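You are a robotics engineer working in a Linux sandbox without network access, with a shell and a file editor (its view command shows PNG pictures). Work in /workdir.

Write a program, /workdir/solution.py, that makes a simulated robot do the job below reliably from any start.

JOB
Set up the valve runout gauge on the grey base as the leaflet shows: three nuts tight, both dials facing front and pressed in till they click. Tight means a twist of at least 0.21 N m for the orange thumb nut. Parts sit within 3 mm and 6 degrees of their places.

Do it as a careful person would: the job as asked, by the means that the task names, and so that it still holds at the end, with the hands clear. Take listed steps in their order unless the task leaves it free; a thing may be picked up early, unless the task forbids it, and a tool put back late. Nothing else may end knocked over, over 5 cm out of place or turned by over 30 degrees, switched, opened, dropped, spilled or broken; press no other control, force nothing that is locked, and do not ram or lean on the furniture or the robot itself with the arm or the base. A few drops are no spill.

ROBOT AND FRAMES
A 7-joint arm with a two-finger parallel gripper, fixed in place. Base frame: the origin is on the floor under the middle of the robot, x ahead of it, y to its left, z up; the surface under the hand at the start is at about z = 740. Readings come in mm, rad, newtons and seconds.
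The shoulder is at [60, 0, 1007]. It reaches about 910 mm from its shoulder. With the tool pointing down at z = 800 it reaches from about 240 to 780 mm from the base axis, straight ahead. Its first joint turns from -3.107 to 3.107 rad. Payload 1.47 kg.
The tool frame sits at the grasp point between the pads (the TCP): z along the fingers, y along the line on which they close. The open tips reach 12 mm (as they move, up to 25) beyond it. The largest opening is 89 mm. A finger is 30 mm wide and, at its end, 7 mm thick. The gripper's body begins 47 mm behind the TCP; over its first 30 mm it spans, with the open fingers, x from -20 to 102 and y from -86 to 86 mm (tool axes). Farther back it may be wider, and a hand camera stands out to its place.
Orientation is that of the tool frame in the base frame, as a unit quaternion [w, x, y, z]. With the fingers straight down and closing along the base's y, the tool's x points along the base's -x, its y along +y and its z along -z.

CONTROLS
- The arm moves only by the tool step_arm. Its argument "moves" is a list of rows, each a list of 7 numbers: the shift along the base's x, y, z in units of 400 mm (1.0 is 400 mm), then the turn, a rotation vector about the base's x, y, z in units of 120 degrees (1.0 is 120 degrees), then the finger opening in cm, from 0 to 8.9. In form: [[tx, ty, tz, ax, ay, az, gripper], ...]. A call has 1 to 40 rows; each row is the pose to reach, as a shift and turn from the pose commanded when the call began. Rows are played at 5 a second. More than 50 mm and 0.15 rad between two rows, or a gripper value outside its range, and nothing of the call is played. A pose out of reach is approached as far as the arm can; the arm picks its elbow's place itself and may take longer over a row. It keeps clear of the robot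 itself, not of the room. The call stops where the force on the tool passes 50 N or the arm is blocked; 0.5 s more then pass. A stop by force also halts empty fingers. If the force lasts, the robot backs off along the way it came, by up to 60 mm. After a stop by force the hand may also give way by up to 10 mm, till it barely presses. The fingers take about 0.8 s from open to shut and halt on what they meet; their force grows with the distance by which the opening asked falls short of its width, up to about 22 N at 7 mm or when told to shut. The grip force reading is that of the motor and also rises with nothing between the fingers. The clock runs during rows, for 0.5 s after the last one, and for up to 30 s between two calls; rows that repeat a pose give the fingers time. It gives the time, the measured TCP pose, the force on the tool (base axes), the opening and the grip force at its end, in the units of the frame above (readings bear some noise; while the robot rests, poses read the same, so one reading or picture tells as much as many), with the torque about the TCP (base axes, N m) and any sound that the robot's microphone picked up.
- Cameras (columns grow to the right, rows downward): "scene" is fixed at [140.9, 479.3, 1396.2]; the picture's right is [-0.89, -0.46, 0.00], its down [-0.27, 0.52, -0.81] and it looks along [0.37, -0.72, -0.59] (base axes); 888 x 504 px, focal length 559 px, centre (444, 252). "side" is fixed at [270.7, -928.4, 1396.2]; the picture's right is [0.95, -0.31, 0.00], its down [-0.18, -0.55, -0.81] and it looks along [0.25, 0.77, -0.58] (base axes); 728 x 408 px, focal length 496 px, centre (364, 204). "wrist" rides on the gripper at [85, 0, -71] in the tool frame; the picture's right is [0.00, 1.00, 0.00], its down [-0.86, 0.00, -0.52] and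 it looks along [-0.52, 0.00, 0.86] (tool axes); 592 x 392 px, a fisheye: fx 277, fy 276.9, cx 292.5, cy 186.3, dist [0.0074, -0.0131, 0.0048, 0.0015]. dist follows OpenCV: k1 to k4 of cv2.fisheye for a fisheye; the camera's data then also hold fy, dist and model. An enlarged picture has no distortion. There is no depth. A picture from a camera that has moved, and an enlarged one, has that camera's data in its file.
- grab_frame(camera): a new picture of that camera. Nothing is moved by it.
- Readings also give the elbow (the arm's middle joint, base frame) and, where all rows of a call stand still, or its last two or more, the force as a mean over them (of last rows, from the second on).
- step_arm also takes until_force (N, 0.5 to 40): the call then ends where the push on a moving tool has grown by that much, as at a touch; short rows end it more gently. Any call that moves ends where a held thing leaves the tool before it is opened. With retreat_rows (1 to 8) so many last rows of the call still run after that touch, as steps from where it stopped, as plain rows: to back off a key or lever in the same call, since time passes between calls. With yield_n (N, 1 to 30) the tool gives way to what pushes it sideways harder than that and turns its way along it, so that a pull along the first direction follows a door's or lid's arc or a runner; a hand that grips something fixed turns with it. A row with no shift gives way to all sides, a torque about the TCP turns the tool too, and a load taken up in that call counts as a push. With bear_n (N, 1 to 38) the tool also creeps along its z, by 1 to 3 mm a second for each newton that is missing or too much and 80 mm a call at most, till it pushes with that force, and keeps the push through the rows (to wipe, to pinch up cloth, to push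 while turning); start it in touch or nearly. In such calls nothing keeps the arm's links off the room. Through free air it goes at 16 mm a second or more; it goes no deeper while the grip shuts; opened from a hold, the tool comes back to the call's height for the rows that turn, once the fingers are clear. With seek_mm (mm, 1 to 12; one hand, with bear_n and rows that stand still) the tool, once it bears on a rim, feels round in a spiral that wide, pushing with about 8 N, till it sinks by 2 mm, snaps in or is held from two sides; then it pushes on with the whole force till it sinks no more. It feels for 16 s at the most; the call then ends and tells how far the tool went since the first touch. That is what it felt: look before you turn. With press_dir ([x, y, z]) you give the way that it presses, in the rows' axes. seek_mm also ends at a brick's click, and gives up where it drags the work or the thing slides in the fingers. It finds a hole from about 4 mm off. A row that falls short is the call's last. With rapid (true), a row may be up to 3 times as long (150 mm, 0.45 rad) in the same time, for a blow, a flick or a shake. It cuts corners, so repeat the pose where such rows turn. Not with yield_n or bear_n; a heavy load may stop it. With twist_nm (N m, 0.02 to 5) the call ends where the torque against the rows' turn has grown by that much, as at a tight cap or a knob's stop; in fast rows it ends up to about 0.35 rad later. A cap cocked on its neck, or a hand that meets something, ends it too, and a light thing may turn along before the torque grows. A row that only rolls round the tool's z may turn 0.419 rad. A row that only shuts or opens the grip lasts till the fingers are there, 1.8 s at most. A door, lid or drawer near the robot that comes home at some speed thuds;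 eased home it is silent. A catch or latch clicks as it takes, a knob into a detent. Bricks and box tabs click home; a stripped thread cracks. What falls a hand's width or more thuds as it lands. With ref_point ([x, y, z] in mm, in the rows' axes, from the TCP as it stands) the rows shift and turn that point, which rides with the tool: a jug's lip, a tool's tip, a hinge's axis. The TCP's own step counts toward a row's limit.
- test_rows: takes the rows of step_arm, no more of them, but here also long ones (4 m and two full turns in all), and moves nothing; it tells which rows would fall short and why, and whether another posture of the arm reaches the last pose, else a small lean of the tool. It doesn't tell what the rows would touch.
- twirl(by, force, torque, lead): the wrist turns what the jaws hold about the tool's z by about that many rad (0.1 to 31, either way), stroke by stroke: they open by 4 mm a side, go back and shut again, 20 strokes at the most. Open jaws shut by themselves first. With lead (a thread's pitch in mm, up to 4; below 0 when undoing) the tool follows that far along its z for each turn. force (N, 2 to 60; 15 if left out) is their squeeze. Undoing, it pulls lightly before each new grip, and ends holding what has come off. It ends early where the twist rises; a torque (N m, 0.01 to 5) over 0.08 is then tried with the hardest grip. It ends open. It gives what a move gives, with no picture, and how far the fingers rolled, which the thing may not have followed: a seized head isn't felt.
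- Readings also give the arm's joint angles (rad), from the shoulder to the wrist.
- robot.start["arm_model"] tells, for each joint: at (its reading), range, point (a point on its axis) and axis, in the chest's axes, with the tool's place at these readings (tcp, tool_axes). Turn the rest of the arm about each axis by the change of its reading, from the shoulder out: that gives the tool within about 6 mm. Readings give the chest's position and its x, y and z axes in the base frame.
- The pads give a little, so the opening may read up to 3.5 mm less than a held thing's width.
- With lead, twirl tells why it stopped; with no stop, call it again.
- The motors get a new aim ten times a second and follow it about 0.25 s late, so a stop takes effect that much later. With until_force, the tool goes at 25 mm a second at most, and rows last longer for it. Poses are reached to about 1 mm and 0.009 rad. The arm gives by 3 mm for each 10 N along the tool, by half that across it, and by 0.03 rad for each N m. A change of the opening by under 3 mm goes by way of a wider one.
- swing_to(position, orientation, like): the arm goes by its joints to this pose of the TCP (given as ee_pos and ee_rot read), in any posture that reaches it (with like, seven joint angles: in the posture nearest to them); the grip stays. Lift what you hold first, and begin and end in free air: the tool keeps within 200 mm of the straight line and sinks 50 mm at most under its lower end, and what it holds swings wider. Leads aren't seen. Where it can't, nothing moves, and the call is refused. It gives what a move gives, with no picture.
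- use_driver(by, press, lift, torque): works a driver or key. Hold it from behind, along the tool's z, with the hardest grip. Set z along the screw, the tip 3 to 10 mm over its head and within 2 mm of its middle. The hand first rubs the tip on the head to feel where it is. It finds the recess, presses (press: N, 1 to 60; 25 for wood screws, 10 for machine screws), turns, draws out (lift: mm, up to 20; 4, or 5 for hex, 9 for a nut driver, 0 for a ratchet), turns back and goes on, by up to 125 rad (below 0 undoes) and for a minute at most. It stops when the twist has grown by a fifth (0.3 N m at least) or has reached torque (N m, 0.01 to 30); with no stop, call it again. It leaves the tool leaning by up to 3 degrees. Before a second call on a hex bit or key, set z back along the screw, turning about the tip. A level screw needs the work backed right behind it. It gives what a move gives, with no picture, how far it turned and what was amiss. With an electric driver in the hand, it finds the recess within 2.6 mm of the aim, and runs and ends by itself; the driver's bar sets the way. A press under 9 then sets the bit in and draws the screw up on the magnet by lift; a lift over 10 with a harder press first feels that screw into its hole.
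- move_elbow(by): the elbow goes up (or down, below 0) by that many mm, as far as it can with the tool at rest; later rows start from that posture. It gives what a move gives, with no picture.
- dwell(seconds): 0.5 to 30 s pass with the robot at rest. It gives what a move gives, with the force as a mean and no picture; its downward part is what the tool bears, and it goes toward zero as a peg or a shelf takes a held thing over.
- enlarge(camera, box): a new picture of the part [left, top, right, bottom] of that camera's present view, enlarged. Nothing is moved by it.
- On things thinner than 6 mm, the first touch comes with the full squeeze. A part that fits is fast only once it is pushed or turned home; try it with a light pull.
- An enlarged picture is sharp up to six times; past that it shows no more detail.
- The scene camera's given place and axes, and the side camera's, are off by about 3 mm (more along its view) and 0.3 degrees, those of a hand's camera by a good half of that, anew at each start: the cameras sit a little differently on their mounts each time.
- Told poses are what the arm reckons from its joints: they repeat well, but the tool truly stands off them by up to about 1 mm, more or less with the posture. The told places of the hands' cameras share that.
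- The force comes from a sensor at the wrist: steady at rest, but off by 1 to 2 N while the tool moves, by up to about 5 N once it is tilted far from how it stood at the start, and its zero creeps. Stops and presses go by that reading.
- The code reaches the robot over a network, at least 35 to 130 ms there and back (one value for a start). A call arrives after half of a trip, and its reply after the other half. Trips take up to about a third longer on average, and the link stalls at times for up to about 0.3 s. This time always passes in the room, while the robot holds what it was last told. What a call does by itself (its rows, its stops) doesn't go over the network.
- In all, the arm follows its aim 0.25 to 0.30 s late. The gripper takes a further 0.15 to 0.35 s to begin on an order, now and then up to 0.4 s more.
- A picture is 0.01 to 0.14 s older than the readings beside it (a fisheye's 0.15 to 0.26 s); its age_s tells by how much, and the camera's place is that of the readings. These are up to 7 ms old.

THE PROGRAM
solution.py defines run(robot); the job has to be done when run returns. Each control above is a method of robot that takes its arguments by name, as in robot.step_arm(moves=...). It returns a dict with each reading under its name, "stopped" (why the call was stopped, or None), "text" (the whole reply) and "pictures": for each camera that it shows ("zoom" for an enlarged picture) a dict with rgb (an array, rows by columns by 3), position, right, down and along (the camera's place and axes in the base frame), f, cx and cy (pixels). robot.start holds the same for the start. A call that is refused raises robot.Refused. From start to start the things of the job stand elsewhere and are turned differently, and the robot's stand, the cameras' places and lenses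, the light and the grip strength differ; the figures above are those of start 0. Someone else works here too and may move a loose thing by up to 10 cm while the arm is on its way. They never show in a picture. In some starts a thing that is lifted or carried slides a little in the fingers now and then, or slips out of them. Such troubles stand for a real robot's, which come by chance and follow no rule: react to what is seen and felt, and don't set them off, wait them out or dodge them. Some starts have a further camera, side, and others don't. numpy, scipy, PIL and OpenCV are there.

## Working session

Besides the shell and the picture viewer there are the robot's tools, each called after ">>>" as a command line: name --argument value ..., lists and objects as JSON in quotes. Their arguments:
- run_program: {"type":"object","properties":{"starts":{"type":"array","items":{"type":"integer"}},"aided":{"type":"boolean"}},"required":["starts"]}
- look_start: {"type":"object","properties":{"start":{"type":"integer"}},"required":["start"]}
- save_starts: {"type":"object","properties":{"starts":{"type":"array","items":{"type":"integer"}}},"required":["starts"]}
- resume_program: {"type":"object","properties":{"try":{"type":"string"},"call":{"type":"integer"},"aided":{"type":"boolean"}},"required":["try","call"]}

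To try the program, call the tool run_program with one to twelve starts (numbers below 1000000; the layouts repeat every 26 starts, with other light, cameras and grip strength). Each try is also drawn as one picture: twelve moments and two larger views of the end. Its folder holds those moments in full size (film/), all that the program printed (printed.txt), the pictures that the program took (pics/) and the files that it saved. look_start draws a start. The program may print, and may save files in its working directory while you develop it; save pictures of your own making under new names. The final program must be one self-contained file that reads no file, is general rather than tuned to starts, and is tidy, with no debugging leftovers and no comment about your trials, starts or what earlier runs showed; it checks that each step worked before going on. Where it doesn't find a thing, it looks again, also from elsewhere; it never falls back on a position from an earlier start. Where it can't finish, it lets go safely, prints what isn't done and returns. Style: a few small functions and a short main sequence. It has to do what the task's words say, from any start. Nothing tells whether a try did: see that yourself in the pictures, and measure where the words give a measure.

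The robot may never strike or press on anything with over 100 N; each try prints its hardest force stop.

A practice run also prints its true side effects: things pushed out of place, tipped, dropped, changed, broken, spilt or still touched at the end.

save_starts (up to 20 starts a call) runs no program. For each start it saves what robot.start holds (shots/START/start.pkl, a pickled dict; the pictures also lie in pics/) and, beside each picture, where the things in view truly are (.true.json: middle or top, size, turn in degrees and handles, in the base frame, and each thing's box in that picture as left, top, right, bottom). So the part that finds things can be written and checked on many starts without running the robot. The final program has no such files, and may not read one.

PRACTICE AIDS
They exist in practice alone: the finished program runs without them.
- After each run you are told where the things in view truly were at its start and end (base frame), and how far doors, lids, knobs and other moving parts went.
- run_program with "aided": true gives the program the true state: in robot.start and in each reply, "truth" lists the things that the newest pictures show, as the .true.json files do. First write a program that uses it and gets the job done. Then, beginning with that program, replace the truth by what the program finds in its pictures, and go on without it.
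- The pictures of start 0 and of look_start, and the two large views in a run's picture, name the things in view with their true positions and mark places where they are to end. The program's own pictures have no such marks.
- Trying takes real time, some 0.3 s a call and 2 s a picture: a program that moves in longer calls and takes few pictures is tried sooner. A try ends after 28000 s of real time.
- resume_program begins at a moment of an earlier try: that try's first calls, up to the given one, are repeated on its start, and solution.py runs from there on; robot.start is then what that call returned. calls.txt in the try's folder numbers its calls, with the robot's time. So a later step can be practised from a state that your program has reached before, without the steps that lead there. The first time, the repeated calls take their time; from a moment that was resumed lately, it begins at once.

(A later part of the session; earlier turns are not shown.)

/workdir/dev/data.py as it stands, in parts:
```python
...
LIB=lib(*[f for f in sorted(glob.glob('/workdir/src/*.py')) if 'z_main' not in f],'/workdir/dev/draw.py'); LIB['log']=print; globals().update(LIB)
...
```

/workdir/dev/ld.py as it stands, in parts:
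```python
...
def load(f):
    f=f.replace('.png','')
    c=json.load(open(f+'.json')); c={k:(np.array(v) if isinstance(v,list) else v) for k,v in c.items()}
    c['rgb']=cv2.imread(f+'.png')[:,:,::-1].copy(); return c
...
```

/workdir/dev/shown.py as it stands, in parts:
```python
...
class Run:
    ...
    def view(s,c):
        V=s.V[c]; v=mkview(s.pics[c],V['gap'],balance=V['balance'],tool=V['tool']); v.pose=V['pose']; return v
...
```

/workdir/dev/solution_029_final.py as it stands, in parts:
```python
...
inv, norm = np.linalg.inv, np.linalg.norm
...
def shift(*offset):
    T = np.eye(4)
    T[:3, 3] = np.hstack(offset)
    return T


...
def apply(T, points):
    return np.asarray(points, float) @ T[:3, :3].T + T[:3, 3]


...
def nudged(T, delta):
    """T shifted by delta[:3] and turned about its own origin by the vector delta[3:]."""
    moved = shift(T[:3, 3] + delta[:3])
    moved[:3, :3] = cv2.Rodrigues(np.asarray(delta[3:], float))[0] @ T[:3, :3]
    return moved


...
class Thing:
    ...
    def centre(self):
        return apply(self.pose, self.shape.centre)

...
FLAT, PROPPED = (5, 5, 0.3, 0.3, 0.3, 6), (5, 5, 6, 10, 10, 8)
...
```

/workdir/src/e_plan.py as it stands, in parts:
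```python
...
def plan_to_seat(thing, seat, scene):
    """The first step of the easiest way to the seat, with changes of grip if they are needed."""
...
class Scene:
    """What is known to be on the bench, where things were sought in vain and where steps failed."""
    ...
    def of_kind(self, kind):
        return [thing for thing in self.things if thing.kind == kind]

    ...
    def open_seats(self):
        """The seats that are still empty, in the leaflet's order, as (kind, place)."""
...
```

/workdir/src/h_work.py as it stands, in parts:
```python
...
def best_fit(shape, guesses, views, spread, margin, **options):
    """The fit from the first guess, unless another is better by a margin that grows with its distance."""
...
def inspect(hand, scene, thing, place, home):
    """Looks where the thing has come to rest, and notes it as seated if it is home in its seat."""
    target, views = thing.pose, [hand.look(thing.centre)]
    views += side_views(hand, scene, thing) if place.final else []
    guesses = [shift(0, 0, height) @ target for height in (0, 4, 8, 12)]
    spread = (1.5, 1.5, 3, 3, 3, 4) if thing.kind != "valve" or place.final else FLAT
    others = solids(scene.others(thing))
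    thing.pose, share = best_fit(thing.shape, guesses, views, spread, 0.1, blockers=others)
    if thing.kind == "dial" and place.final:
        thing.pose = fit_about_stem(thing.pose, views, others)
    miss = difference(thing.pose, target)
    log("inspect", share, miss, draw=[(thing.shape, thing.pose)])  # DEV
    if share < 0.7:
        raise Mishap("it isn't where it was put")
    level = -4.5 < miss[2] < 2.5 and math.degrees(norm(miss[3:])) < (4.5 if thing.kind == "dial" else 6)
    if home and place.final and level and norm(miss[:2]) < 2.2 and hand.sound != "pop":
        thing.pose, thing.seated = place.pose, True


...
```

>>> run_program --starts '[15,18,23,3,7,10]'

```text
start 15: the program ran to its end; ended at 463 s after 138 calls; force stops 0; side effects: none; picture: runs/030_start15/film.png
truly, at the start (base frame, mm): blue vee block middle [395.0, 76.0, 755.0], turned -38.0 degrees; blue vee block middle [390.0, 436.0, 755.0], turned -162.0 degrees; red end stop middle [557.0, 393.0, 759.0], turned 124.0 degrees; master valve middle [691.0, 391.0, 751.0], turned 3.0 degrees; yellow roller arm middle [449.0, 261.0, 751.0], turned 132.0 degrees; tall black spacer middle [385.0, -81.0, 773.0], turned 55.0 degrees; green dial arm middle [571.0, 278.0, 747.0], turned -93.0 degrees; short brass spacer middle [732.0, -62.0, 766.0], turned -65.0 degrees; green dial arm middle [521.0, -8.0, 747.0], turned 96.0 degrees; dial indicator middle [639.0, 197.0, 761.0], turned 15.0 degrees; dial indicator middle [789.0, 97.0, 770.0], turned 89.0 degrees; orange thumb nut middle [625.0, -62.0, 748.0], turned 88.0 degrees; orange thumb nut middle [744.0, -152.0, 748.0], turned 61.0 degrees; orange thumb nut middle [619.0, -186.0, 748.0], turned 85.0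 degrees; green stem seal middle [473.0, 485.0, 746.0], turned 90.0 degrees
truly, at the end (base frame, mm): blue vee block middle [395.0, 76.0, 755.0], turned -38.0 degrees; blue vee block middle [390.0, 436.0, 755.0], turned -162.0 degrees; red end stop middle [557.0, 393.0, 759.0], turned 124.0 degrees; master valve middle [691.0, 391.0, 751.0], turned 3.0 degrees; yellow roller arm middle [449.0, 261.0, 751.0], turned 132.0 degrees; tall black spacer middle [385.0, -81.0, 773.0], turned 55.0 degrees; green dial arm middle [711.0, 70.0, 815.0], turned -91.0 degrees; short brass spacer middle [727.0, 70.0, 782.0], turned 81.0 degrees; green dial arm middle [521.0, -8.0, 747.0], turned 96.0 degrees; dial indicator middle [678.0, 71.0, 831.0], turned -90.0 degrees; dial indicator middle [789.0, 97.0, 770.0], turned 89.0 degrees; orange thumb nut middle [726.0, 70.0, 830.0], turned -80.0 degrees; orange thumb nut middle [744.0, -152.0, 748.0], turned 61.0 degrees; orange thumb nut middle [619.0, -186.0, 748.0], turned 85.0 degrees; leaflet middle [893.0, 120.0, 873.0], turned -90.0 degrees; valve rest middle [703.0, 290.0, 753.0], turned -90.0 degrees

start 18: the program ran to its end; ended at 1005 s after 400 calls; force stops 0; side effects: none; picture: runs/030_start18/film.png
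truly, at the start (base frame, mm): blue vee block middle [759.0, 227.0, 755.0], turned 7.0 degrees; blue vee block middle [443.0, -160.0, 755.0], turned -178.0 degrees; red end stop middle [843.0, 226.0, 759.0], turned -164.0 degrees; master valve middle [699.0, 157.0, 765.0], turned -83.0 degrees; yellow roller arm middle [529.0, 275.0, 751.0], turned -119.0 degrees; tall black spacer middle [497.0, 113.0, 773.0], turned -43.0 degrees; green dial arm middle [576.0, 172.0, 747.0], turned -152.0 degrees; short brass spacer middle [408.0, -239.0, 766.0], turned -128.0 degrees; green dial arm middle [381.0, -14.0, 747.0], turned 63.0 degrees; dial indicator middle [487.0, -35.0, 749.0], turned -146.0 degrees; dial indicator middle [589.0, -66.0, 756.0], turned 42.0 degrees; orange thumb nut middle [662.0, -200.0, 748.0], turned -164.0 degrees; orange thumb nut middle [715.0, -273.0, 748.0], turned 113.0 degrees; orange thumb nut middle [737.0, -368.0, 748.0], turned 141.0 degrees; green stem seal middle [473.0, 335.0, 746.0], turned 90.0 degrees; green stem seal middle [473.0, 390.0, 746.0], turned 90.0 degrees
truly, at the end (base frame, mm): blue vee block middle [759.0, 227.0, 755.0], turned 7.0 degrees; blue vee block middle [443.0, -160.0, 755.0], turned -178.0 degrees; red end stop middle [843.0, 226.0, 759.0], turned -164.0 degrees; master valve middle [699.0, 157.0, 765.0], turned -83.0 degrees; yellow roller arm middle [529.0, 275.0, 751.0], turned -119.0 degrees; tall black spacer middle [497.0, 113.0, 773.0], turned -43.0 degrees; green dial arm middle [712.0, -80.0, 815.0], turned -91.0 degrees; short brass spacer middle [726.0, -80.0, 782.0], turned 131.0 degrees; green dial arm middle [381.0, -14.0, 747.0], turned 63.0 degrees; dial indicator middle [526.0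, -11.0, 749.0], turned 98.0 degrees; dial indicator middle [679.0, -79.0, 831.0], turned -90.0 degrees; orange thumb nut middle [726.0, -80.0, 830.0], turned -128.0 degrees; orange thumb nut middle [715.0, -273.0, 748.0], turned 113.0 degrees; orange thumb nut middle [737.0, -368.0, 748.0], turned 141.0 degrees; leaflet middle [881.0, -36.0, 873.0], turned -89.0 degrees; valve rest middle [698.0, 160.0, 753.0], turned -83.0 degrees

start 23: the program ran to its end; ended at 598 s after 177 calls; force stops 0; side effects: none; picture: runs/030_start23/film.png
truly, at the start (base frame, mm): blue vee block middle [536.0, 216.0, 755.0], turned -45.0 degrees; blue vee block middle [604.0, 133.0, 755.0], turned 149.0 degrees; red end stop middle [653.0, 192.0, 759.0], turned -168.0 degrees; master valve middle [717.0, 81.0, 765.0], turned -104.0 degrees; yellow roller arm middle [356.0, 179.0, 751.0], turned -124.0 degrees; tall black spacer middle [419.0, 2.0, 773.0], turned -60.0 degrees; green dial arm middle [513.0, 38.0, 747.0], turned 91.0 degrees; short brass spacer middle [548.0, -67.0, 766.0], turned -119.0 degrees; green dial arm middle [450.0, -61.0, 747.0], turned 103.0 degrees; dial indicator middle [585.0, -148.0, 755.0], turned 147.0 degrees; dial indicator middle [577.0, -96.0, 749.0], turned 166.0 degrees; orange thumb nut middle [741.0, -243.0, 748.0], turned 103.0 degrees; orange thumb nut middle [611.0, -348.0, 748.0], turned 99.0 degrees; orange thumb nut middle [709.0, -349.0, 748.0], turned -21.0 degrees; dial holder middle [498.0, -325.0, 763.0], turned -90.0 degrees; red plug gauge middle [548.0, -484.0, 784.0], turned 90.0 degrees
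truly, at the end (base frame, mm): blue vee block middle [536.0, 216.0, 755.0], turned -45.0 degrees; blue vee block middle [604.0, 133.0, 755.0], turned 149.0 degrees; red end stop middle [653.0, 192.0, 759.0], turned -168.0 degrees; master valve middle [717.0, 81.0, 765.0], turned -104.0 degrees; yellow roller arm middle [356.0, 179.0, 751.0], turned -124.0 degrees; tall black spacer middle [419.0, 2.0, 773.0], turned -60.0 degrees; green dial arm middle [513.0, 38.0, 747.0], turned 91.0 degrees; short brass spacer middle [727.0, -130.0, 782.0], turned 31.0 degrees; green dial arm middle [712.0, -130.0, 815.0], turned -91.0 degrees; dial indicator middle [585.0, -148.0, 755.0], turned 147.0 degrees; dial indicator middle [679.0, -129.0, 831.0], turned -90.0 degrees; orange thumb nut middle [741.0, -243.0, 748.0], turned 103.0 degrees; orange thumb nut middle [726.0, -130.0, 830.0], turned 110.0 degrees; orange thumb nut middle [709.0, -349.0, 748.0], turned -21.0 degrees; leaflet middle [878.0, -102.0, 873.0], turned -91.0 degrees; valve rest middle [718.0, 83.0, 753.0], turned -104.0 degrees

start 3: the program ran to its end; ended at 461 s after 136 calls; force stops 0; side effects: none; picture: runs/030_start3/film.png
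truly, at the start (base frame, mm): blue vee block middle [480.0, 4.0, 755.0], turned 73.0 degrees; blue vee block middle [562.0, -23.0, 755.0], turned -40.0 degrees; red end stop middle [492.0, 80.0, 759.0], turned -124.0 degrees; master valve middle [699.0, 245.0, 751.0], turned 118.0 degrees; yellow roller arm middle [342.0, 106.0, 751.0], turned 174.0 degrees; tall black spacer middle [547.0, -318.0, 773.0], turned -74.0 degrees; green dial arm middle [520.0, -260.0, 747.0], turned -80.0 degrees; short brass spacer middle [561.0, -373.0, 766.0], turned -124.0 degrees; green dial arm middle [416.0, -86.0, 747.0], turned 71.0 degrees; dial indicator middle [430.0, -250.0, 749.0], turned 50.0 degrees; dial indicator middle [563.0, -117.0, 749.0], turned 38.0 degrees; orange thumb nut middle [738.0, -251.0, 748.0], turned 119.0 degrees; orange thumb nut middle [628.0, -370.0, 748.0], turned -86.0 degrees; orange thumb nut middle [729.0, -387.0, 748.0], turned 96.0 degrees; green stem seal middle [473.0, 285.0, 746.0], turned 90.0 degrees; spring retainer middle [528.0, 282.0, 745.0], turned 90.0 degrees
truly, at the end (base frame, mm): blue vee block middle [480.0, 4.0, 755.0], turned 73.0 degrees; blue vee block middle [562.0, -23.0, 755.0], turned -40.0 degrees; red end stop middle [492.0, 80.0, 759.0], turned -124.0 degrees; master valve middle [699.0, 245.0, 751.0], turned 118.0 degrees; yellow roller arm middle [342.0, 106.0, 751.0], turned 174.0 degrees; tall black spacer middle [547.0, -318.0, 773.0], turned -74.0 degrees; green dial arm middle [712.0, -130.0, 815.0], turned -90.0 degrees; short brass spacer middle [726.0, -130.0, 782.0], turned 57.0 degrees; green dial arm middle [416.0, -86.0, 747.0], turned 71.0 degrees; dial indicator middle [430.0, -250.0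, 749.0], turned 50.0 degrees; dial indicator middle [679.0, -129.0, 831.0], turned -90.0 degrees; orange thumb nut middle [738.0, -251.0, 748.0], turned 119.0 degrees; orange thumb nut middle [726.0, -130.0, 830.0], turned -76.0 degrees; orange thumb nut middle [729.0, -387.0, 748.0], turned 96.0 degrees; leaflet middle [880.0, -178.0, 873.0], turned -89.0 degrees; valve rest middle [703.0, 90.0, 753.0], turned -90.0 degrees

start 7: the program ran to its end; ended at 446 s after 138 calls; force stops 0; side effects: none; picture: runs/030_start7/film.png
truly, at the start (base frame, mm): blue vee block middle [689.0, 201.0, 755.0], turned -7.0 degrees; blue vee block middle [569.0, -169.0, 755.0], turned 31.0 degrees; red end stop middle [363.0, -132.0, 759.0], turned 5.0 degrees; master valve middle [721.0, 92.0, 765.0], turned -76.0 degrees; yellow roller arm middle [545.0, -60.0, 751.0], turned -33.0 degrees; tall black spacer middle [732.0, -310.0, 773.0], turned -6.0 degrees; green dial arm middle [629.0, 68.0, 747.0], turned -20.0 degrees; short brass spacer middle [608.0, -398.0, 766.0], turned -74.0 degrees; green dial arm middle [537.0, 140.0, 747.0], turned 157.0 degrees; dial indicator middle [432.0, -376.0, 749.0], turned -11.0 degrees; dial indicator middle [561.0, -222.0, 756.0], turned 18.0 degrees; orange thumb nut middle [649.0, -246.0, 748.0], turned 99.0 degrees; orange thumb nut middle [681.0, -330.0, 748.0], turned 123.0 degrees; orange thumb nut middle [656.0, -411.0, 748.0], turned 173.0 degrees; green stem seal middle [473.0, 285.0, 746.0], turned 90.0 degrees; spring retainer middle [528.0, 282.0, 745.0], turned 90.0 degrees
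truly, at the end (base frame, mm): blue vee block middle [689.0, 201.0, 755.0], turned -7.0 degrees; blue vee block middle [569.0, -169.0, 755.0], turned 31.0 degrees; red end stop middle [363.0, -132.0, 759.0], turned 5.0 degrees; master valve middle [721.0, 92.0, 765.0], turned -76.0 degrees; yellow roller arm middle [545.0, -60.0, 751.0], turned -33.0 degrees; tall black spacer middle [732.0, -310.0, 773.0], turned -6.0 degrees; green dial arm middle [629.0, 68.0, 747.0], turned -20.0 degrees; short brass spacer middle [727.0, -130.0, 782.0], turned -75.0 degrees; green dial arm middle [712.0, -129.0, 815.0], turned -91.0 degrees; dial indicator middle [679.0, -129.0, 831.0], turned -90.0 degrees; dial indicator middle [561.0, -222.0, 756.0], turned 18.0 degrees; orange thumb nut middle [726.0, -130.0, 830.0], turned 54.0 degrees; orange thumb nut middle [681.0, -330.0, 748.0], turned 123.0 degrees; orange thumb nut middle [656.0, -411.0, 748.0], turned 173.0 degrees; leaflet middle [881.0, -105.0, 873.0], turned -92.0 degrees; dial holder middle [551.0, -318.0, 763.0], turned -87.0 degrees

start 10: the program ran to its end; ended at 538 s after 166 calls; force stops 0; side effects: none; picture: runs/030_start10/film.png
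truly, at the start (base frame, mm): blue vee block middle [497.0, 242.0, 755.0], turned 122.0 degrees; blue vee block middle [783.0, 414.0, 755.0], turned -43.0 degrees; red end stop middle [378.0, 373.0, 759.0], turned 152.0 degrees; master valve middle [694.0, 307.0, 765.0], turned -61.0 degrees; yellow roller arm middle [606.0, 403.0, 751.0], turned 8.0 degrees; tall black spacer middle [737.0, -74.0, 773.0], turned -131.0 degrees; green dial arm middle [389.0, 150.0, 747.0], turned 128.0 degrees; short brass spacer middle [641.0, -160.0, 766.0], turned 50.0 degrees; green dial arm middle [388.0, 5.0, 747.0], turned -19.0 degrees; dial indicator middle [513.0, 145.0, 749.0], turned -9.0 degrees; dial indicator middle [764.0, -142.0, 749.0], turned -102.0 degrees; orange thumb nut middle [643.0, -67.0, 748.0], turned 67.0 degrees; orange thumb nut middle [563.0, -1.0, 748.0], turned 77.0 degrees; orange thumb nut middle [771.0, -213.0, 748.0], turned -8.0 degrees; dial holder middle [498.0, -125.0, 763.0], turned -90.0 degrees
truly, at the end (base frame, mm): blue vee block middle [497.0, 242.0, 755.0], turned 122.0 degrees; blue vee block middle [783.0, 414.0, 755.0], turned -43.0 degrees; red end stop middle [378.0, 373.0, 759.0], turned 152.0 degrees; master valve middle [694.0, 307.0, 765.0], turned -61.0 degrees; yellow roller arm middle [606.0, 403.0, 751.0], turned 8.0 degrees; tall black spacer middle [737.0, -74.0, 773.0], turned -131.0 degrees; green dial arm middle [389.0, 150.0, 747.0], turned 128.0 degrees; short brass spacer middle [726.0, 70.0, 782.0], turned -161.0 degrees; green dial arm middle [711.0, 70.0, 815.0], turned -90.0 degrees; dial indicator middle [678.0, 70.0, 831.0], turned -90.0 degrees; dial indicator middle [764.0, -142.0, 749.0],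 turned -102.0 degrees; orange thumb nut middle [643.0, -67.0, 748.0], turned 67.0 degrees; orange thumb nut middle [726.0, 70.0, 830.0], turned -121.0 degrees; orange thumb nut middle [771.0, -213.0, 748.0], turned -8.0 degrees; leaflet middle [892.0, 90.0, 873.0], turned -90.0 degrees; valve rest middle [693.0, 310.0, 753.0], turned -61.0 degrees
```

```bash
cd /workdir; for s in 18 23 10 15; do echo "== $s"; awk '/state.*dial/{p=1} p' runs/030_start$s/log.txt | grep -v "^[0-9]* look\|   \. \|plan dial\|owner\|lowered\|gripped" | cut -c1-130 | head -$([ $s = 18 ] && echo 110 || echo 28); done
```

```text
== 18
320 === state 13 dial real 1220 MB 333
323 confirm dial 0.91 [-0.51 0.82 0.12 | -0.11 -0.11 -0.08]
327 held 0.85 [1.03 -0.16 -1.27 | -0.66 0.36 -0.38]
328 MISHAP it slipped out of the fingers
328 === state 14 dial real 1250 MB 410
356 found holder 0.97 <[ 498.5 -274.9  740.3] [ 0.3 -0.6  1.1]>
356 found rest 0.92 <[698.5 158.6 739.9] [-0.1  0.1  6.8]>
356 found vee 1.00 <[ 443.9 -160.4  740.5] [ 0.2  0.2 91.6]>
356 found vee 0.99 <[758.9 226.6 740.2] [-0.1 -0.1 97.4]>
356 found stop 0.92 <[843.2 226.3 740.1] [ -0.2  -0.2 105.9]>
356 found arm 1.00 <[368.9  -7.5 740.3] [ -0.2  -0.  153. ]>
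356 found nut 1.00 <[ 715.3 -272.7  740.1] [0.  0.  0.1]>
356 found nut 0.98 <[ 737.9 -368.   740.2] [-0.  -0.   0.1]>
356 found roller 0.94 <[515.8 282.4 740.5] [  0.   -0.1 -29. ]>
356 found dial 0.94 <[579.9 -53.9 752.3] [-111.6   49.3   88.7]>
356 found dial 0.88 <[542.1  -9.8 749.1] [-123.2   -8.6 -123.1]>
356 found black 0.99 <[497.8 112.7 740.6] [-0.  -0.  -0.6]>
356 found valve 1.02 <[699.3 156.6 765. ] [-0.   0.1  6.5]>
356 clutter 1257
361 confirm dial 0.94 [-0.59 -0.35 0.03 | -0.14 -0.24 -0.67]
365 held 0.96 [0.54 0.07 -0.94 | 0.11 -1.10 0.84]
370 held 0.97 [-0.63 -0.57 0.26 | -3.17 2.69 2.59]
370 INJECT
375 pressed [-1.32 -0.17 2.46 | 0.15 -0.55 7.18]
376 pressed [-1.00 -0.48 1.95 | 0.22 -0.78 7.14]
380 inspect 0.97 [0.72 0.28 0.95 | -0.13 0.85 -9.39]
380 === state 15 dial real 1494 MB 487
385 confirm dial 0.92 [-0.87 -0.44 0.05 | 0.00 -0.25 -1.44]
389 held 0.93 [0.07 0.54 0.10 | -0.25 -0.98 -0.00]
393 held 0.90 [0.40 0.13 -0.18 | -0.03 0.03 -0.01]
399 inspect 0.93 [-0.00 0.22 0.07 | 0.53 -0.78 0.50]
400 end real 1539
== 23
98 === state 3 dial real 685 MB 288
108 closer dial 0.94 0.95 <[ 572.5 -110.7  748.3] [ 80.9  60.9 -81. ]> <[ 574.2 -110.8  749.6] [ 80.8  54.1 -72.6]>
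108 drag dial [576.98 -95.3  748.72] <[575.4 -97.6 780.1] [  88.6 -153.5  -31.3]> <[535.4 -97.6 780.1] [  88.6 -153.5  -31.3]>
113 === state 4 dial real 799 MB 329
140 found holder 0.98 <[ 499.3 -324.1  740.1] [ 0.  -0.5  0.2]>
140 found rest 0.91 <[717.   83.7 740.1] [ -0.   0. -14.]>
140 found vee 0.99 <[604.4 132.6 740.3] [-0.  -0.  59.7]>
140 found vee 0.98 <[536.  216.1 740.1] [-0.1  0.  45.1]>
140 found stop 0.97 <[652.8 192.1 740. ] [  0.    0.1 102.3]>
140 found arm 1.00 <[498.7  37.6 740.5] [   0.2   -0.1 -178.7]>
140 found nut 0.99 <[ 709.  -348.4  740.1] [0. 0. 0.]>
140 found nut 0.96 <[ 741.2 -242.   740.2] [-0.  0.  0.]>
140 found roller 0.94 <[343.1 187.2 740. ] [ -0.   -0.  -34.1]>
140 found dial 0.94 <[ 536.6 -110.9  748.4] [ 79.6  62.  -79.6]>
140 found dial 0.90 <[ 576.2 -160.3  752.3] [104.9  56.6 -83.6]>
140 found black 1.00 <[418.6   2.8 740. ] [ 0.  -0.  -0.1]>
140 found valve 1.01 <[717.1  80.8 765.1] [  0.    0.  -14.1]>
140 clutter 1352
143 confirm dial 0.91 [-0.31 1.04 0.18 | 0.04 -0.05 0.15]
147 held 0.86 [0.54 0.02 -0.94 | 0.12 0.09 -0.84]
151 held 0.84 [0.45 -0.23 -0.13 | -0.11 -0.22 0.53]
151 INJECT
157 inspect 0.94 [0.18 0.38 0.67 | -0.18 -0.47 -6.58]
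157 === state 5 dial real 932 MB 337
161 confirm dial 0.92 [0.51 0.74 -0.02 | -0.16 -0.23 -0.74]
165 held 0.95 [0.07 -0.15 -0.75 | 0.17 -0.26 -0.01]
169 held 0.93 [0.47 0.29 -0.60 | 0.03 -0.15 0.02]
176 inspect 0.96 [-0.07 0.27 0.00 | -1.53 -0.59 0.26]
== 10
101 === state 3 dial real 583 MB 252
104 confirm dial -0.30 [0.00 0.00 0.00 | -0.00 -0.00 -0.00]
104 MISHAP it isn't where it was seen
104 === state 4 dial real 600 MB 327
129 found holder 0.93 <[ 498.7 -125.   740.1] [ 0.  -0.3  0.2]>
129 found rest 0.91 <[691.2 308.2 740.1] [-0.   0.  29.9]>
129 found vee 0.98 <[496.1 240.5 740.1] [ 0.   0.  32.5]>
129 found vee 0.89 <[781.8 413.1 739.9] [-0.  -0.  46.8]>
129 found stop 0.92 <[377.3 371.  739.8] [ 0.   0.1 62.1]>
129 found arm 0.96 <[376.7 139.  740. ] [  -0.     0.  -141.3]>
129 found nut 0.99 <[ 770.7 -213.1  740. ] [-0.  -0.   0.1]>
129 found nut 0.98 <[642.6 -67.1 740.1] [ 0.  -0.  -0.2]>
129 found roller 0.95 <[607.3 386.1 739.8] [-0.   0.1 98.2]>
129 found dial 0.92 <[ 779.8 -144.4  748.2] [ 11.7  89.4 -11.6]>
129 found dial 0.91 <[453.5 118.8 748.2] [-60.1  74.7  60.1]>
129 found black 0.97 <[737.2 -73.5 740. ] [-0.   0.  -0.4]>
129 found valve 0.99 <[692.8 306.6 765. ] [ 0.  -0.  29.3]>
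129 clutter 1266
132 confirm dial 0.97 [-0.61 1.48 0.03 | 0.10 -0.03 0.58]
136 held 0.91 [-0.75 -0.19 -0.04 | 0.45 -0.20 0.49]
140 held 0.96 [0.00 -0.15 -0.89 | -0.24 0.96 -0.50]
140 INJECT
146 inspect 0.99 [0.67 -0.02 -0.25 | -0.21 1.08 5.31]
146 === state 5 dial real 736 MB 484
151 confirm dial 0.93 [-0.67 -0.56 -0.02 | 0.22 -0.21 1.09]
155 held 0.83 [0.26 0.25 0.18 | -0.31 -1.20 -0.05]
159 held 0.88 [0.33 -0.14 -0.41 | -0.14 -0.23 -0.02]
165 inspect 0.93 [0.24 0.26 -0.27 | 0.46 -0.34 0.26]
== 15
101 === state 3 dial real 704 MB 250
104 confirm dial 0.93 [1.34 -0.97 0.07 | 0.05 -0.05 0.19]
108 held 0.96 [0.16 -0.16 -1.15 | 2.78 -2.31 1.75]
112 held 0.97 [-0.23 -0.55 -0.56 | -0.91 -0.08 -0.46]
112 INJECT
118 inspect 0.97 [0.24 0.02 -0.65 | -0.08 -0.22 6.46]
118 === state 4 dial real 762 MB 250
123 confirm dial 0.92 [-1.15 0.44 0.00 | -0.10 -0.18 0.81]
127 held 0.92 [0.37 -0.51 -0.01 | 0.20 -1.32 -0.00]
131 held 0.92 [-0.07 0.06 0.01 | 0.03 0.06 0.00]
137 inspect 0.94 [-0.04 0.13 0.16 | 0.77 -0.39 0.65]
138 end real 818
```

```bash
cd /workdir && awk '/state.*dial/{exit} {print}' runs/030_start18/log.txt | grep -v "^[0-9]* look\|   \. \|owner\|found \|clutter" | cut -c1-150 | head -110
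```

```text
13 base <[678.5 -26.5 756. ] [ 0.  -0.   0.1]> mount <[ 0.  -1.5  0.1] [0.  0.1 0. ]>
13 === state 0 brass real 44 MB 170
40 leaflet <[790.9 -40.7 740. ] [-0.1  1.1  1.2]>
40 plan brass 7.48 steps 1 tested 1370 w 20 30.00 polar [ -0.   0. -34.] [ 0. -0. -7.] grip [-0.  0. 58.]
43 confirm brass 0.99 [-0.50 -0.18 -0.23 | 0.04 0.24 0.03]
45 gripped 19.60 20 [0.3 0.  0.4] [0.61 -0.53 -0.91 | -0.04 0.21 -0.15]
47 held 0.98 [-0.74 0.35 1.24 | 0.14 0.55 -0.00]
49 MISHAP it slipped out of the fingers
49 === state 1 brass real 244 MB 253
75 plan brass 21.99 steps 2 tested 60 w 20 30.00 polar [ -0.   0. 119.] [-0. -0.  4.] grip [-20.   0.  32.]
78 confirm brass 0.93 [-0.35 0.92 -0.48 | 0.18 -0.21 1.17]
80 gripped 20.00 20 [0.2 0.  0.6] [0.18 0.76 0.09 | -0.31 -0.09 0.03]
82 held 1.00 [-1.23 -0.48 0.73 | 0.00 -0.79 -0.20]
86 held 0.79 [0.11 0.71 0.27 | -0.00 0.45 0.24]
88 lowered [-0.31 -0.33 -1.25 | 0.00 0.10 -0.38] [0.1 0.3 1.2]
91 inspect 0.96 [0.89 -2.15 -2.15 | -0.33 0.83 -0.39]
91 === state 2 brass real 497 MB 333
91 plan brass 24.46 steps 2 tested 14 w 20 30.00 polar [0. 1. 4.] [-0.  0.  4.] grip [20.  0. 32.]
94 confirm brass 0.88 [-0.18 -0.18 -0.17 | -0.04 0.05 0.35]
96 gripped 19.60 20 [ 0.2 -0.5  0.5] [0.08 0.30 0.48 | -0.36 0.11 0.17]
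98 held 0.94 [-0.52 0.66 -0.57 | 0.00 0.53 0.19]
101 held 0.93 [0.58 0.25 -0.56 | -0.00 0.30 0.00]
103 lowered [0.54 -0.22 -1.26 | -0.18 0.19 0.30] [0.3 0.  0.9]
106 inspect 0.95 [1.50 -2.01 -2.49 | -0.48 1.23 0.29]
106 === state 3 brass real 525 MB 333
106 plan brass 27.49 steps 2 tested 14 w 20 30.00 polar [0. 1. 3.] [  0.   0. 124.] grip [20.  0. 22.]
109 confirm brass 0.85 [0.10 0.12 -0.10 | -0.06 0.07 0.68]
111 gripped 19.60 20 [ 0.  -0.3  0.2] [0.00 0.46 -0.24 | -0.05 -0.39 -0.00]
113 held 0.97 [-0.14 0.68 -0.93 | -0.00 -0.08 0.18]
116 held 0.94 [0.69 -0.71 -0.45 | -0.00 0.74 -0.27]
118 lowered [0.06 -0.72 -1.30 | 0.08 0.08 -0.23] [0.2 0.4 1.1]
121 inspect 0.94 [1.86 -0.87 -2.58 | 1.00 0.11 0.04]
121 === state 4 brass real 557 MB 333
121 plan brass 25.56 steps 2 tested 14 w 20 30.00 polar [  1.  -0. 123.] [-0.  0.  4.] grip [20.  0. 32.]
124 confirm brass 0.85 [-0.03 0.30 -0.10 | 0.09 -0.01 -0.22]
126 gripped 20.00 20 [ 0.2 -0.2  0.3] [-0.16 0.03 -0.48 | 0.13 -0.02 0.02]
128 held 0.90 [0.03 -0.37 -1.43 | -0.00 0.89 -0.12]
131 held 0.88 [0.00 0.95 -0.00 | 0.00 -0.05 0.28]
133 lowered [0.06 0.60 -0.98 | -0.06 -0.26 0.11] [-0.1 -0.1  1.6]
136 inspect 0.72 [0.47 0.91 -1.33 | -0.78 1.31 0.20]
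136 === state 5 brass real 588 MB 333
136 plan brass 23.91 steps 2 tested 14 w 20 30.00 polar [0. 2. 3.] [-0.  0.  4.] grip [20.  0. 32.]
139 confirm brass 0.87 [-2.11 2.52 -0.34 | -0.00 -0.05 0.15]
141 gripped 20.00 20 [ 0.  -0.2  0.2] [0.21 0.22 0.33 | -0.19 0.14 -0.08]
143 held 0.94 [-0.21 0.66 -0.18 | 0.00 0.82 0.19]
146 held 0.95 [0.57 0.24 -0.50 | 0.00 0.58 0.02]
148 lowered [-0.01 -0.10 -1.05 | 0.27 -0.02 0.05] [-0.2  0.3  1.6]
151 inspect 0.97 [-1.33 1.94 -2.22 | -0.64 0.74 0.73]
151 === state 6 brass real 614 MB 333
151 plan brass 24.70 steps 2 tested 14 w 20 30.00 polar [-0.  1.  3.] [-0.  0.  4.] grip [20.  0. 32.]
154 confirm brass 0.88 [0.04 -0.05 -0.18 | -0.06 0.11 -0.32]
156 gripped 19.60 20 [-0.1 -0.3  0.2] [-0.58 -0.34 0.84 | -0.01 0.02 -0.14]
158 held 0.94 [-0.77 0.68 -0.69 | 0.00 0.31 0.21]
161 held 0.95 [0.81 0.22 -0.44 | 0.00 0.40 0.02]
163 lowered [0.24 0.44 -1.48 | -0.09 -0.26 0.04] [-0.1 -0.1  1.2]
166 inspect 0.95 [0.19 0.01 -2.80 | -0.60 1.03 0.41]
166 === state 7 brass real 647 MB 333
178 closer brass 0.80 0.80 <[367.7 206.5 747.2] [-24.1  88.8  23.7]> <[369.3 207.7 747.1] [-24.1  88.9  23.6]>
178 drag brass [390.09 219.68 746.64] <[388.8 222.3 780.5] [180.   0.   0.]> <[348.8 222.3 780.5] [180.   0.   0.]>
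183 === state 8 brass real 689 MB 333
209 plan brass 22.27 steps 2 tested 16 w 20 30.00 polar [-0. -0.  7.] [  -0.   -0. -147.] grip [-20.   0.  32.]
212 confirm brass 0.95 [-0.56 0.03 -0.48 | 0.28 -0.52 0.05]
214 gripped 19.60 20 [ 0.  -0.2  0.8] [-0.90 -0.45 -0.42 | 0.16 0.18 0.08]
216 held 0.97 [-0.99 0.78 0.75 | 0.00 -0.60 -0.14]
219 held 0.97 [-0.61 -0.76 0.61 | -0.00 0.18 0.12]
221 lowered [0.14 -0.49 -1.30 | 0.00 -0.18 0.25] [0.2 0.2 0.7]
224 inspect 0.99 [-0.14 -0.95 -1.93 | 0.05 0.21 0.16]
224 === state 9 brass real 787 MB 333
224 plan brass 18.38 steps 1 tested 5 w 20 30.00 polar [  31.   52. -149.] [ 18. -24. 142.] grip [20.  0. 57.]
224 plan brass 18.38 steps 1 tested 5 w 20 30.00 polar [  31.   52. -149.] [ 18. -24. 142.] grip [20.  0. 57.]
227 confirm brass 0.94 [-1.32 -0.08 -0.25 | -0.01 0.16 0.11]
229 gripped 19.60 20 [0.7 1.1 0.1] [-0.08 0.95 0.05 | 0.18 -0.21 -0.12]
231 held 0.98 [0.18 -0.53 -0.02 | -0.06 0.42 0.03]
236 held 0.95 [0.14 -0.12 -0.15 | 0.01 -0.38 -0.00]
238 lowered [1.18 0.87 0.27 | -0.20 -0.36 -0.16] [1.  2.1 4.9]
241 inspect 0.92 [0.17 -0.76 0.31 | 1.34 -0.25 -0.02]
241 === state 10 arm real 844 MB 333
241 plan arm 5.58 steps 1 tested 2 w 22 32.00 polar [ 0.  0. 80.] [ 0. -0. -7.] grip [-15.   0.  30.]
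241 plan arm 6.26 steps 1 tested 2 w 22 32.00 polar [  -0.   -0. -156.] [ 0. -0. -7.] grip [-15.   0.  30.]
244 confirm arm 0.99 [-0.23 -0.20 0.01 | 0.08 -0.00 0.06]
245 gripped 32.10 22 [0.  0.2 0.6] [0.06 0.18 7.11 | -0.12 0.05 0.18]
247 MISHAP the grip failed
247 === state 11 arm real 859 MB 333
273 plan arm 5.58 steps 1 tested 2 w 22 32.00 polar [ 0.  0. 73.] [ 0. -0. -7.] grip [-15.   0.  30.]
273 plan arm 6.26 steps 1 tested 2 w 22 32.00 polar [  -0.   -0. -156.] [ 0. -0. -7.] grip [-15.   0.  30.]
276 confirm arm 1.00 [0.02 0.10 0.00 | 0.11 0.03 0.04]
278 gripped 22.00 22 [-0.2  0.1  0.4] [0.20 0.10 0.39 | -0.24 -0.41 -0.08]
280 held 0.99 [-0.83 -0.22 0.19 | -0.03 -0.55 -0.17]
284 held 0.99 [-0.18 0.82 -0.05 | 0.11 0.06 -0.02]
286 lowered [-0.42 0.35 21.21 | -0.04 0.04 0.10] [ 0.2  0.1 -1. ]
287 lowered [0.47 -0.02 12.81 | -0.04 -0.08 0.10] [-0.2  0.3 -0.2]
288 lowered [0.43 -0.05 0.21 | 0.19 0.27 -0.35] [-3.1  0.5  4.6]
291 inspect 1.00 [-0.07 0.04 -0.39 | -0.10 -3.60 -0.49]
291 === state 12 nut real 956 MB 333
291 plan nut 7.98 steps 1 tested 2 w 28 38.00 polar [  0.   0. -53.] [  0.  -0. 143.] grip [-0.  0. 31.]
291 plan nut 7.00 steps 1 tested 22 w 28 38.00 polar [-0. -0. 11.] [ 0. -0. -7.] grip [-0.  0. 28.]
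291 plan nut 16.62 steps 2 tested 4 w 28 38.00 polar [ -0. -15.   1.] [ 15.  -1. -86.] grip [ 4.  0. 33.]
294 confirm nut 1.00 [0.07 -0.48 -0.20 | 0.09 0.04 0.04]
296 gripped 28.00 28 [-0.3 -0.1  0.3] [0.25 0.57 0.05 | -0.11 -0.13 0.13]
298 held 0.99 [-1.21 0.18 0.88 | 0.02 0.23 -0.00]
302 held 1.00 [-0.50 0.30 0.16 | 0.03 -0.26 -0.00]
304 lowered [-0.10 -0.21 0.66 | 0.51 0.03 -0.08] [ 0.  -0.2  0.3]
320 inspect 1.00 [-0.26 -0.17 -0.24 | 0.01 -0.35 0.01]
```

```bash
cd /workdir && grep -E "^(24[2-7]) " runs/030_start18/log.txt | cut -c1-230; grep -h -B3 "the grip failed" runs/027_*/log.txt runs/026_*/log.txt runs/030_*/log.txt | grep gripped | cut -c1-120; cat dev/t_stem2.py | head -12; cd dev; cat > t_flat.py <<'E'
from shown import *
LIB['log']=lambda *a,**k:None
r=Run('030_start18'); ST=pickle.load(open(r.f+'/states.pkl','rb'))
for i in (2,3,4,5,6,7,9):
    st=ST[i]; things=[Thing(k,T) for k,T,_ in st['things']]
    for t,s in zip(things,st['things']): t.seated=s[2]
    sc=Scene(things[0]); sc.things,sc.clutter=things,st['clutter']
    b=sc.of_kind('brass')[0]; seat=[p for k,p in sc.open_seats() if k=='brass'][0]
    c=st['call']; v=r.view(c); P=b.pose
    # the planned place: level, on the bench
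    ax=P[:3,2]*(1,1,0); ax/=norm(ax); L=nudged(P,np.r_[0,0,0,np.cross(P[:3,2],ax)]); L=shift(0,0,750-apply(L,b.shape.centre)[2])@L
    F,share=best_fit(b.shape,[shift(0,0,h)@L for h in (0,4,8,12)],[v],FLAT,0.1)
    out=[]
    for T in (P,F):
        b.pose=T; s=plan_to_seat(b,seat,sc); out.append((round(b.centre[2],1),s and (round(s.cost,1),s.place.final)))
    print(i,round(share,2),out)
E
python3 t_flat.py
```

```text
242    . step_arm 13  t 512.70 [575.5, 171.0, 861.6] F [0.0, 0.0, 0.2] T [0.02, 0.01, 0.0] gap 32.10 q [ 0.5  0.4 -0.2  1.9  0.1  0.9  1.3] 
243    . step_arm 4 {'until_force': 12} t 515.10 [576.4, 171.0, 830.9] F [0.0, 0.0, 0.5] T [0.02, 0.01, 0.0] gap 32.10 q [ 0.5  0.4 -0.2  1.9  0.1  0.8  1.3] 
244 look
244 confirm arm 0.99 [-0.23 -0.20 0.01 | 0.08 -0.00 0.06]
245    . step_arm 12 {'until_force': 6} t 518.40 [575.9, 171.1, 777.6] F [0.0, 0.2, 0.6] T [-0.03, 0.01, -0.01] gap 32.10 q [ 0.5  0.5 -0.2  1.9  0.2  0.7  1.3] stopped in row 12: FORCE
245 gripped 32.10 22 [0.  0.2 0.6] [0.06 0.18 7.11 | -0.12 0.05 0.18]
246    . step_arm 3  t 519.60 [576.3, 171.4, 778.2] F [0.2, 0.1, 0.3] T [-0.01, 0.05, -0.01] gap 32.10 q [ 0.5  0.5 -0.2  1.9  0.2  0.7  1.3] 
247    . step_arm 7  t 521.60 [576.1, 171.1, 837.7] F [-0.1, 0.0, 0.3] T [0.01, -0.01, -0.01] gap 32.10 q [ 0.5  0.4 -0.2  1.9  0.1  0.8  1.3] 
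247 MISHAP the grip failed
247 === state 11 arm real 859 MB 333
140 gripped 0.00 28 [ 0.1  0.3 -0.6] [0.03 0.17 0.05 | -0.05 -0.04 -0.36]
121 gripped 0.00 20 [ 0.  -0.1 -0.4] [0.72 0.18 0.45 | -0.09 0.28 0.08]
214 gripped 0.00 22 [-0.1  0.2  0.2] [-0.16 0.36 0.33 | 0.26 -0.35 0.13]
141 gripped 0.00 28 [ 0.2  0.4 -0.4] [0.21 0.25 -0.16 | 0.19 0.34 0.00]
245 gripped 32.10 22 [0.  0.2 0.6] [0.06 0.18 7.11 | -0.12 0.05 0.18]
from shown import *
import time
def load_scene(a):
    name,idx=a.split(':'); f=glob.glob(f'/workdir/runs/{name}*')[0]; S=pickle.load(open(f+'/states.pkl','rb')); st=S[sorted(S)[int(idx)]]
    things=[Thing(k,T) for k,T,_ in st['things']]
    for t,s in zip(things,st['things']): t.seated=s[2]
    scene=Scene(things[0]); scene.things,scene.clutter=things,st['clutter']; return scene,st
def posed(c,x,z):
    x=np.array(x)/norm(x); z=np.array(z)-x*(x@z); z/=norm(z); T=np.eye(4); T[:3,:3]=np.column_stack([x,np.cross(z,x),z]); T[:3,3]=c-T[:3,:3]@SHAPES['dial'].centre; return T
if __name__=='__main__':
  g=grips('dial'); print(collections.Counter(g.widths))
  for a,T in [('026_start14:1',None),('026_start15:1',posed(np.array([788,98,771.]),[0.99,0.14,0],[-0.11,0.78,-0.62]))]:
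2 0.93 [(np.float64(747.4), (np.float64(24.5), False)), (np.float64(749.9), (np.float64(14.3), True))]
3 0.95 [(np.float64(746.9), (np.float64(27.5), False)), (np.float64(749.9), (np.float64(14.3), True))]
4 0.94 [(np.float64(747.0), (np.float64(25.6), False)), (np.float64(749.9), (np.float64(14.2), True))]
5 0.94 [(np.float64(748.0), (np.float64(23.9), False)), (np.float64(749.9), (np.float64(14.2), True))]
6 0.95 [(np.float64(747.3), (np.float64(24.7), False)), (np.float64(749.9), (np.float64(14.3), True))]
7 0.92 [(np.float64(746.6), None), (np.float64(749.9), (np.float64(14.2), True))]
9 0.98 [(np.float64(748.0), (np.float64(18.4), True)), (np.float64(749.9), (np.float64(14.2), True))]
```

```bash
cd /workdir && python3 - <<'E'
p='src/h_work.py'; s=open(p).read()
a='''    spread = (1.5, 1.5, 3, 3, 3, 4) if thing.kind != "valve" or place.final else FLAT
'''
b='''    rolls = thing.kind in ("valve", "black", "brass") and not place.final
    spread = FLAT if rolls else (1.5, 1.5, 3, 3, 3, 4)
'''
assert s.count(a)==1; open(p,'w').write(s.replace(a,b))
E
python3 dev/build.py && diff dev/solution_029_final.py solution.py; awk 'length>110' solution.py; grep -c "DEV\|pickle" solution.py; cp solution.py dev/solution_031_final.py; rm -rf dev/src_031; cp -r src dev/src_031
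```

```text
1391a1392,1396
> def fit_about_stem(pose, views, blockers=()):
>     """A dial's pose after a freer fit of its turn about its stem, which shows only faintly."""
>     return fit(SHAPES["dial"], pose, views, (0.5, 0.5, 0.5, 0.5, 0.5, 10), blockers, axes=pose)[0]
> 
> 
1426,1427c1431,1432
<     twist = 0.4
<     if thing.kind == "dial" and hand.gap > 30:
---
>     twist, by_the_bezel = 0.4, thing.kind == "dial" and hand.gap > 30
>     if by_the_bezel:
1430a1436,1437
>     if by_the_bezel:
>         pose = fit_about_stem(pose, [view])
1580c1587,1588
<     spread = (1.5, 1.5, 3, 3, 3, 4) if thing.kind != "valve" or place.final else FLAT
---
>     rolls = thing.kind in ("valve", "black", "brass") and not place.final
>     spread = FLAT if rolls else (1.5, 1.5, 3, 3, 3, 4)
1582a1591,1592
>     if thing.kind == "dial" and place.final:
>         thing.pose = fit_about_stem(thing.pose, views, others)
1586c1596
<     level = -4.5 < miss[2] < 2.5 and math.degrees(norm(miss[3:])) < (4 if thing.kind == "dial" else 6)
---
>     level = -4.5 < miss[2] < 2.5 and math.degrees(norm(miss[3:])) < (4.5 if thing.kind == "dial" else 6)
0
```

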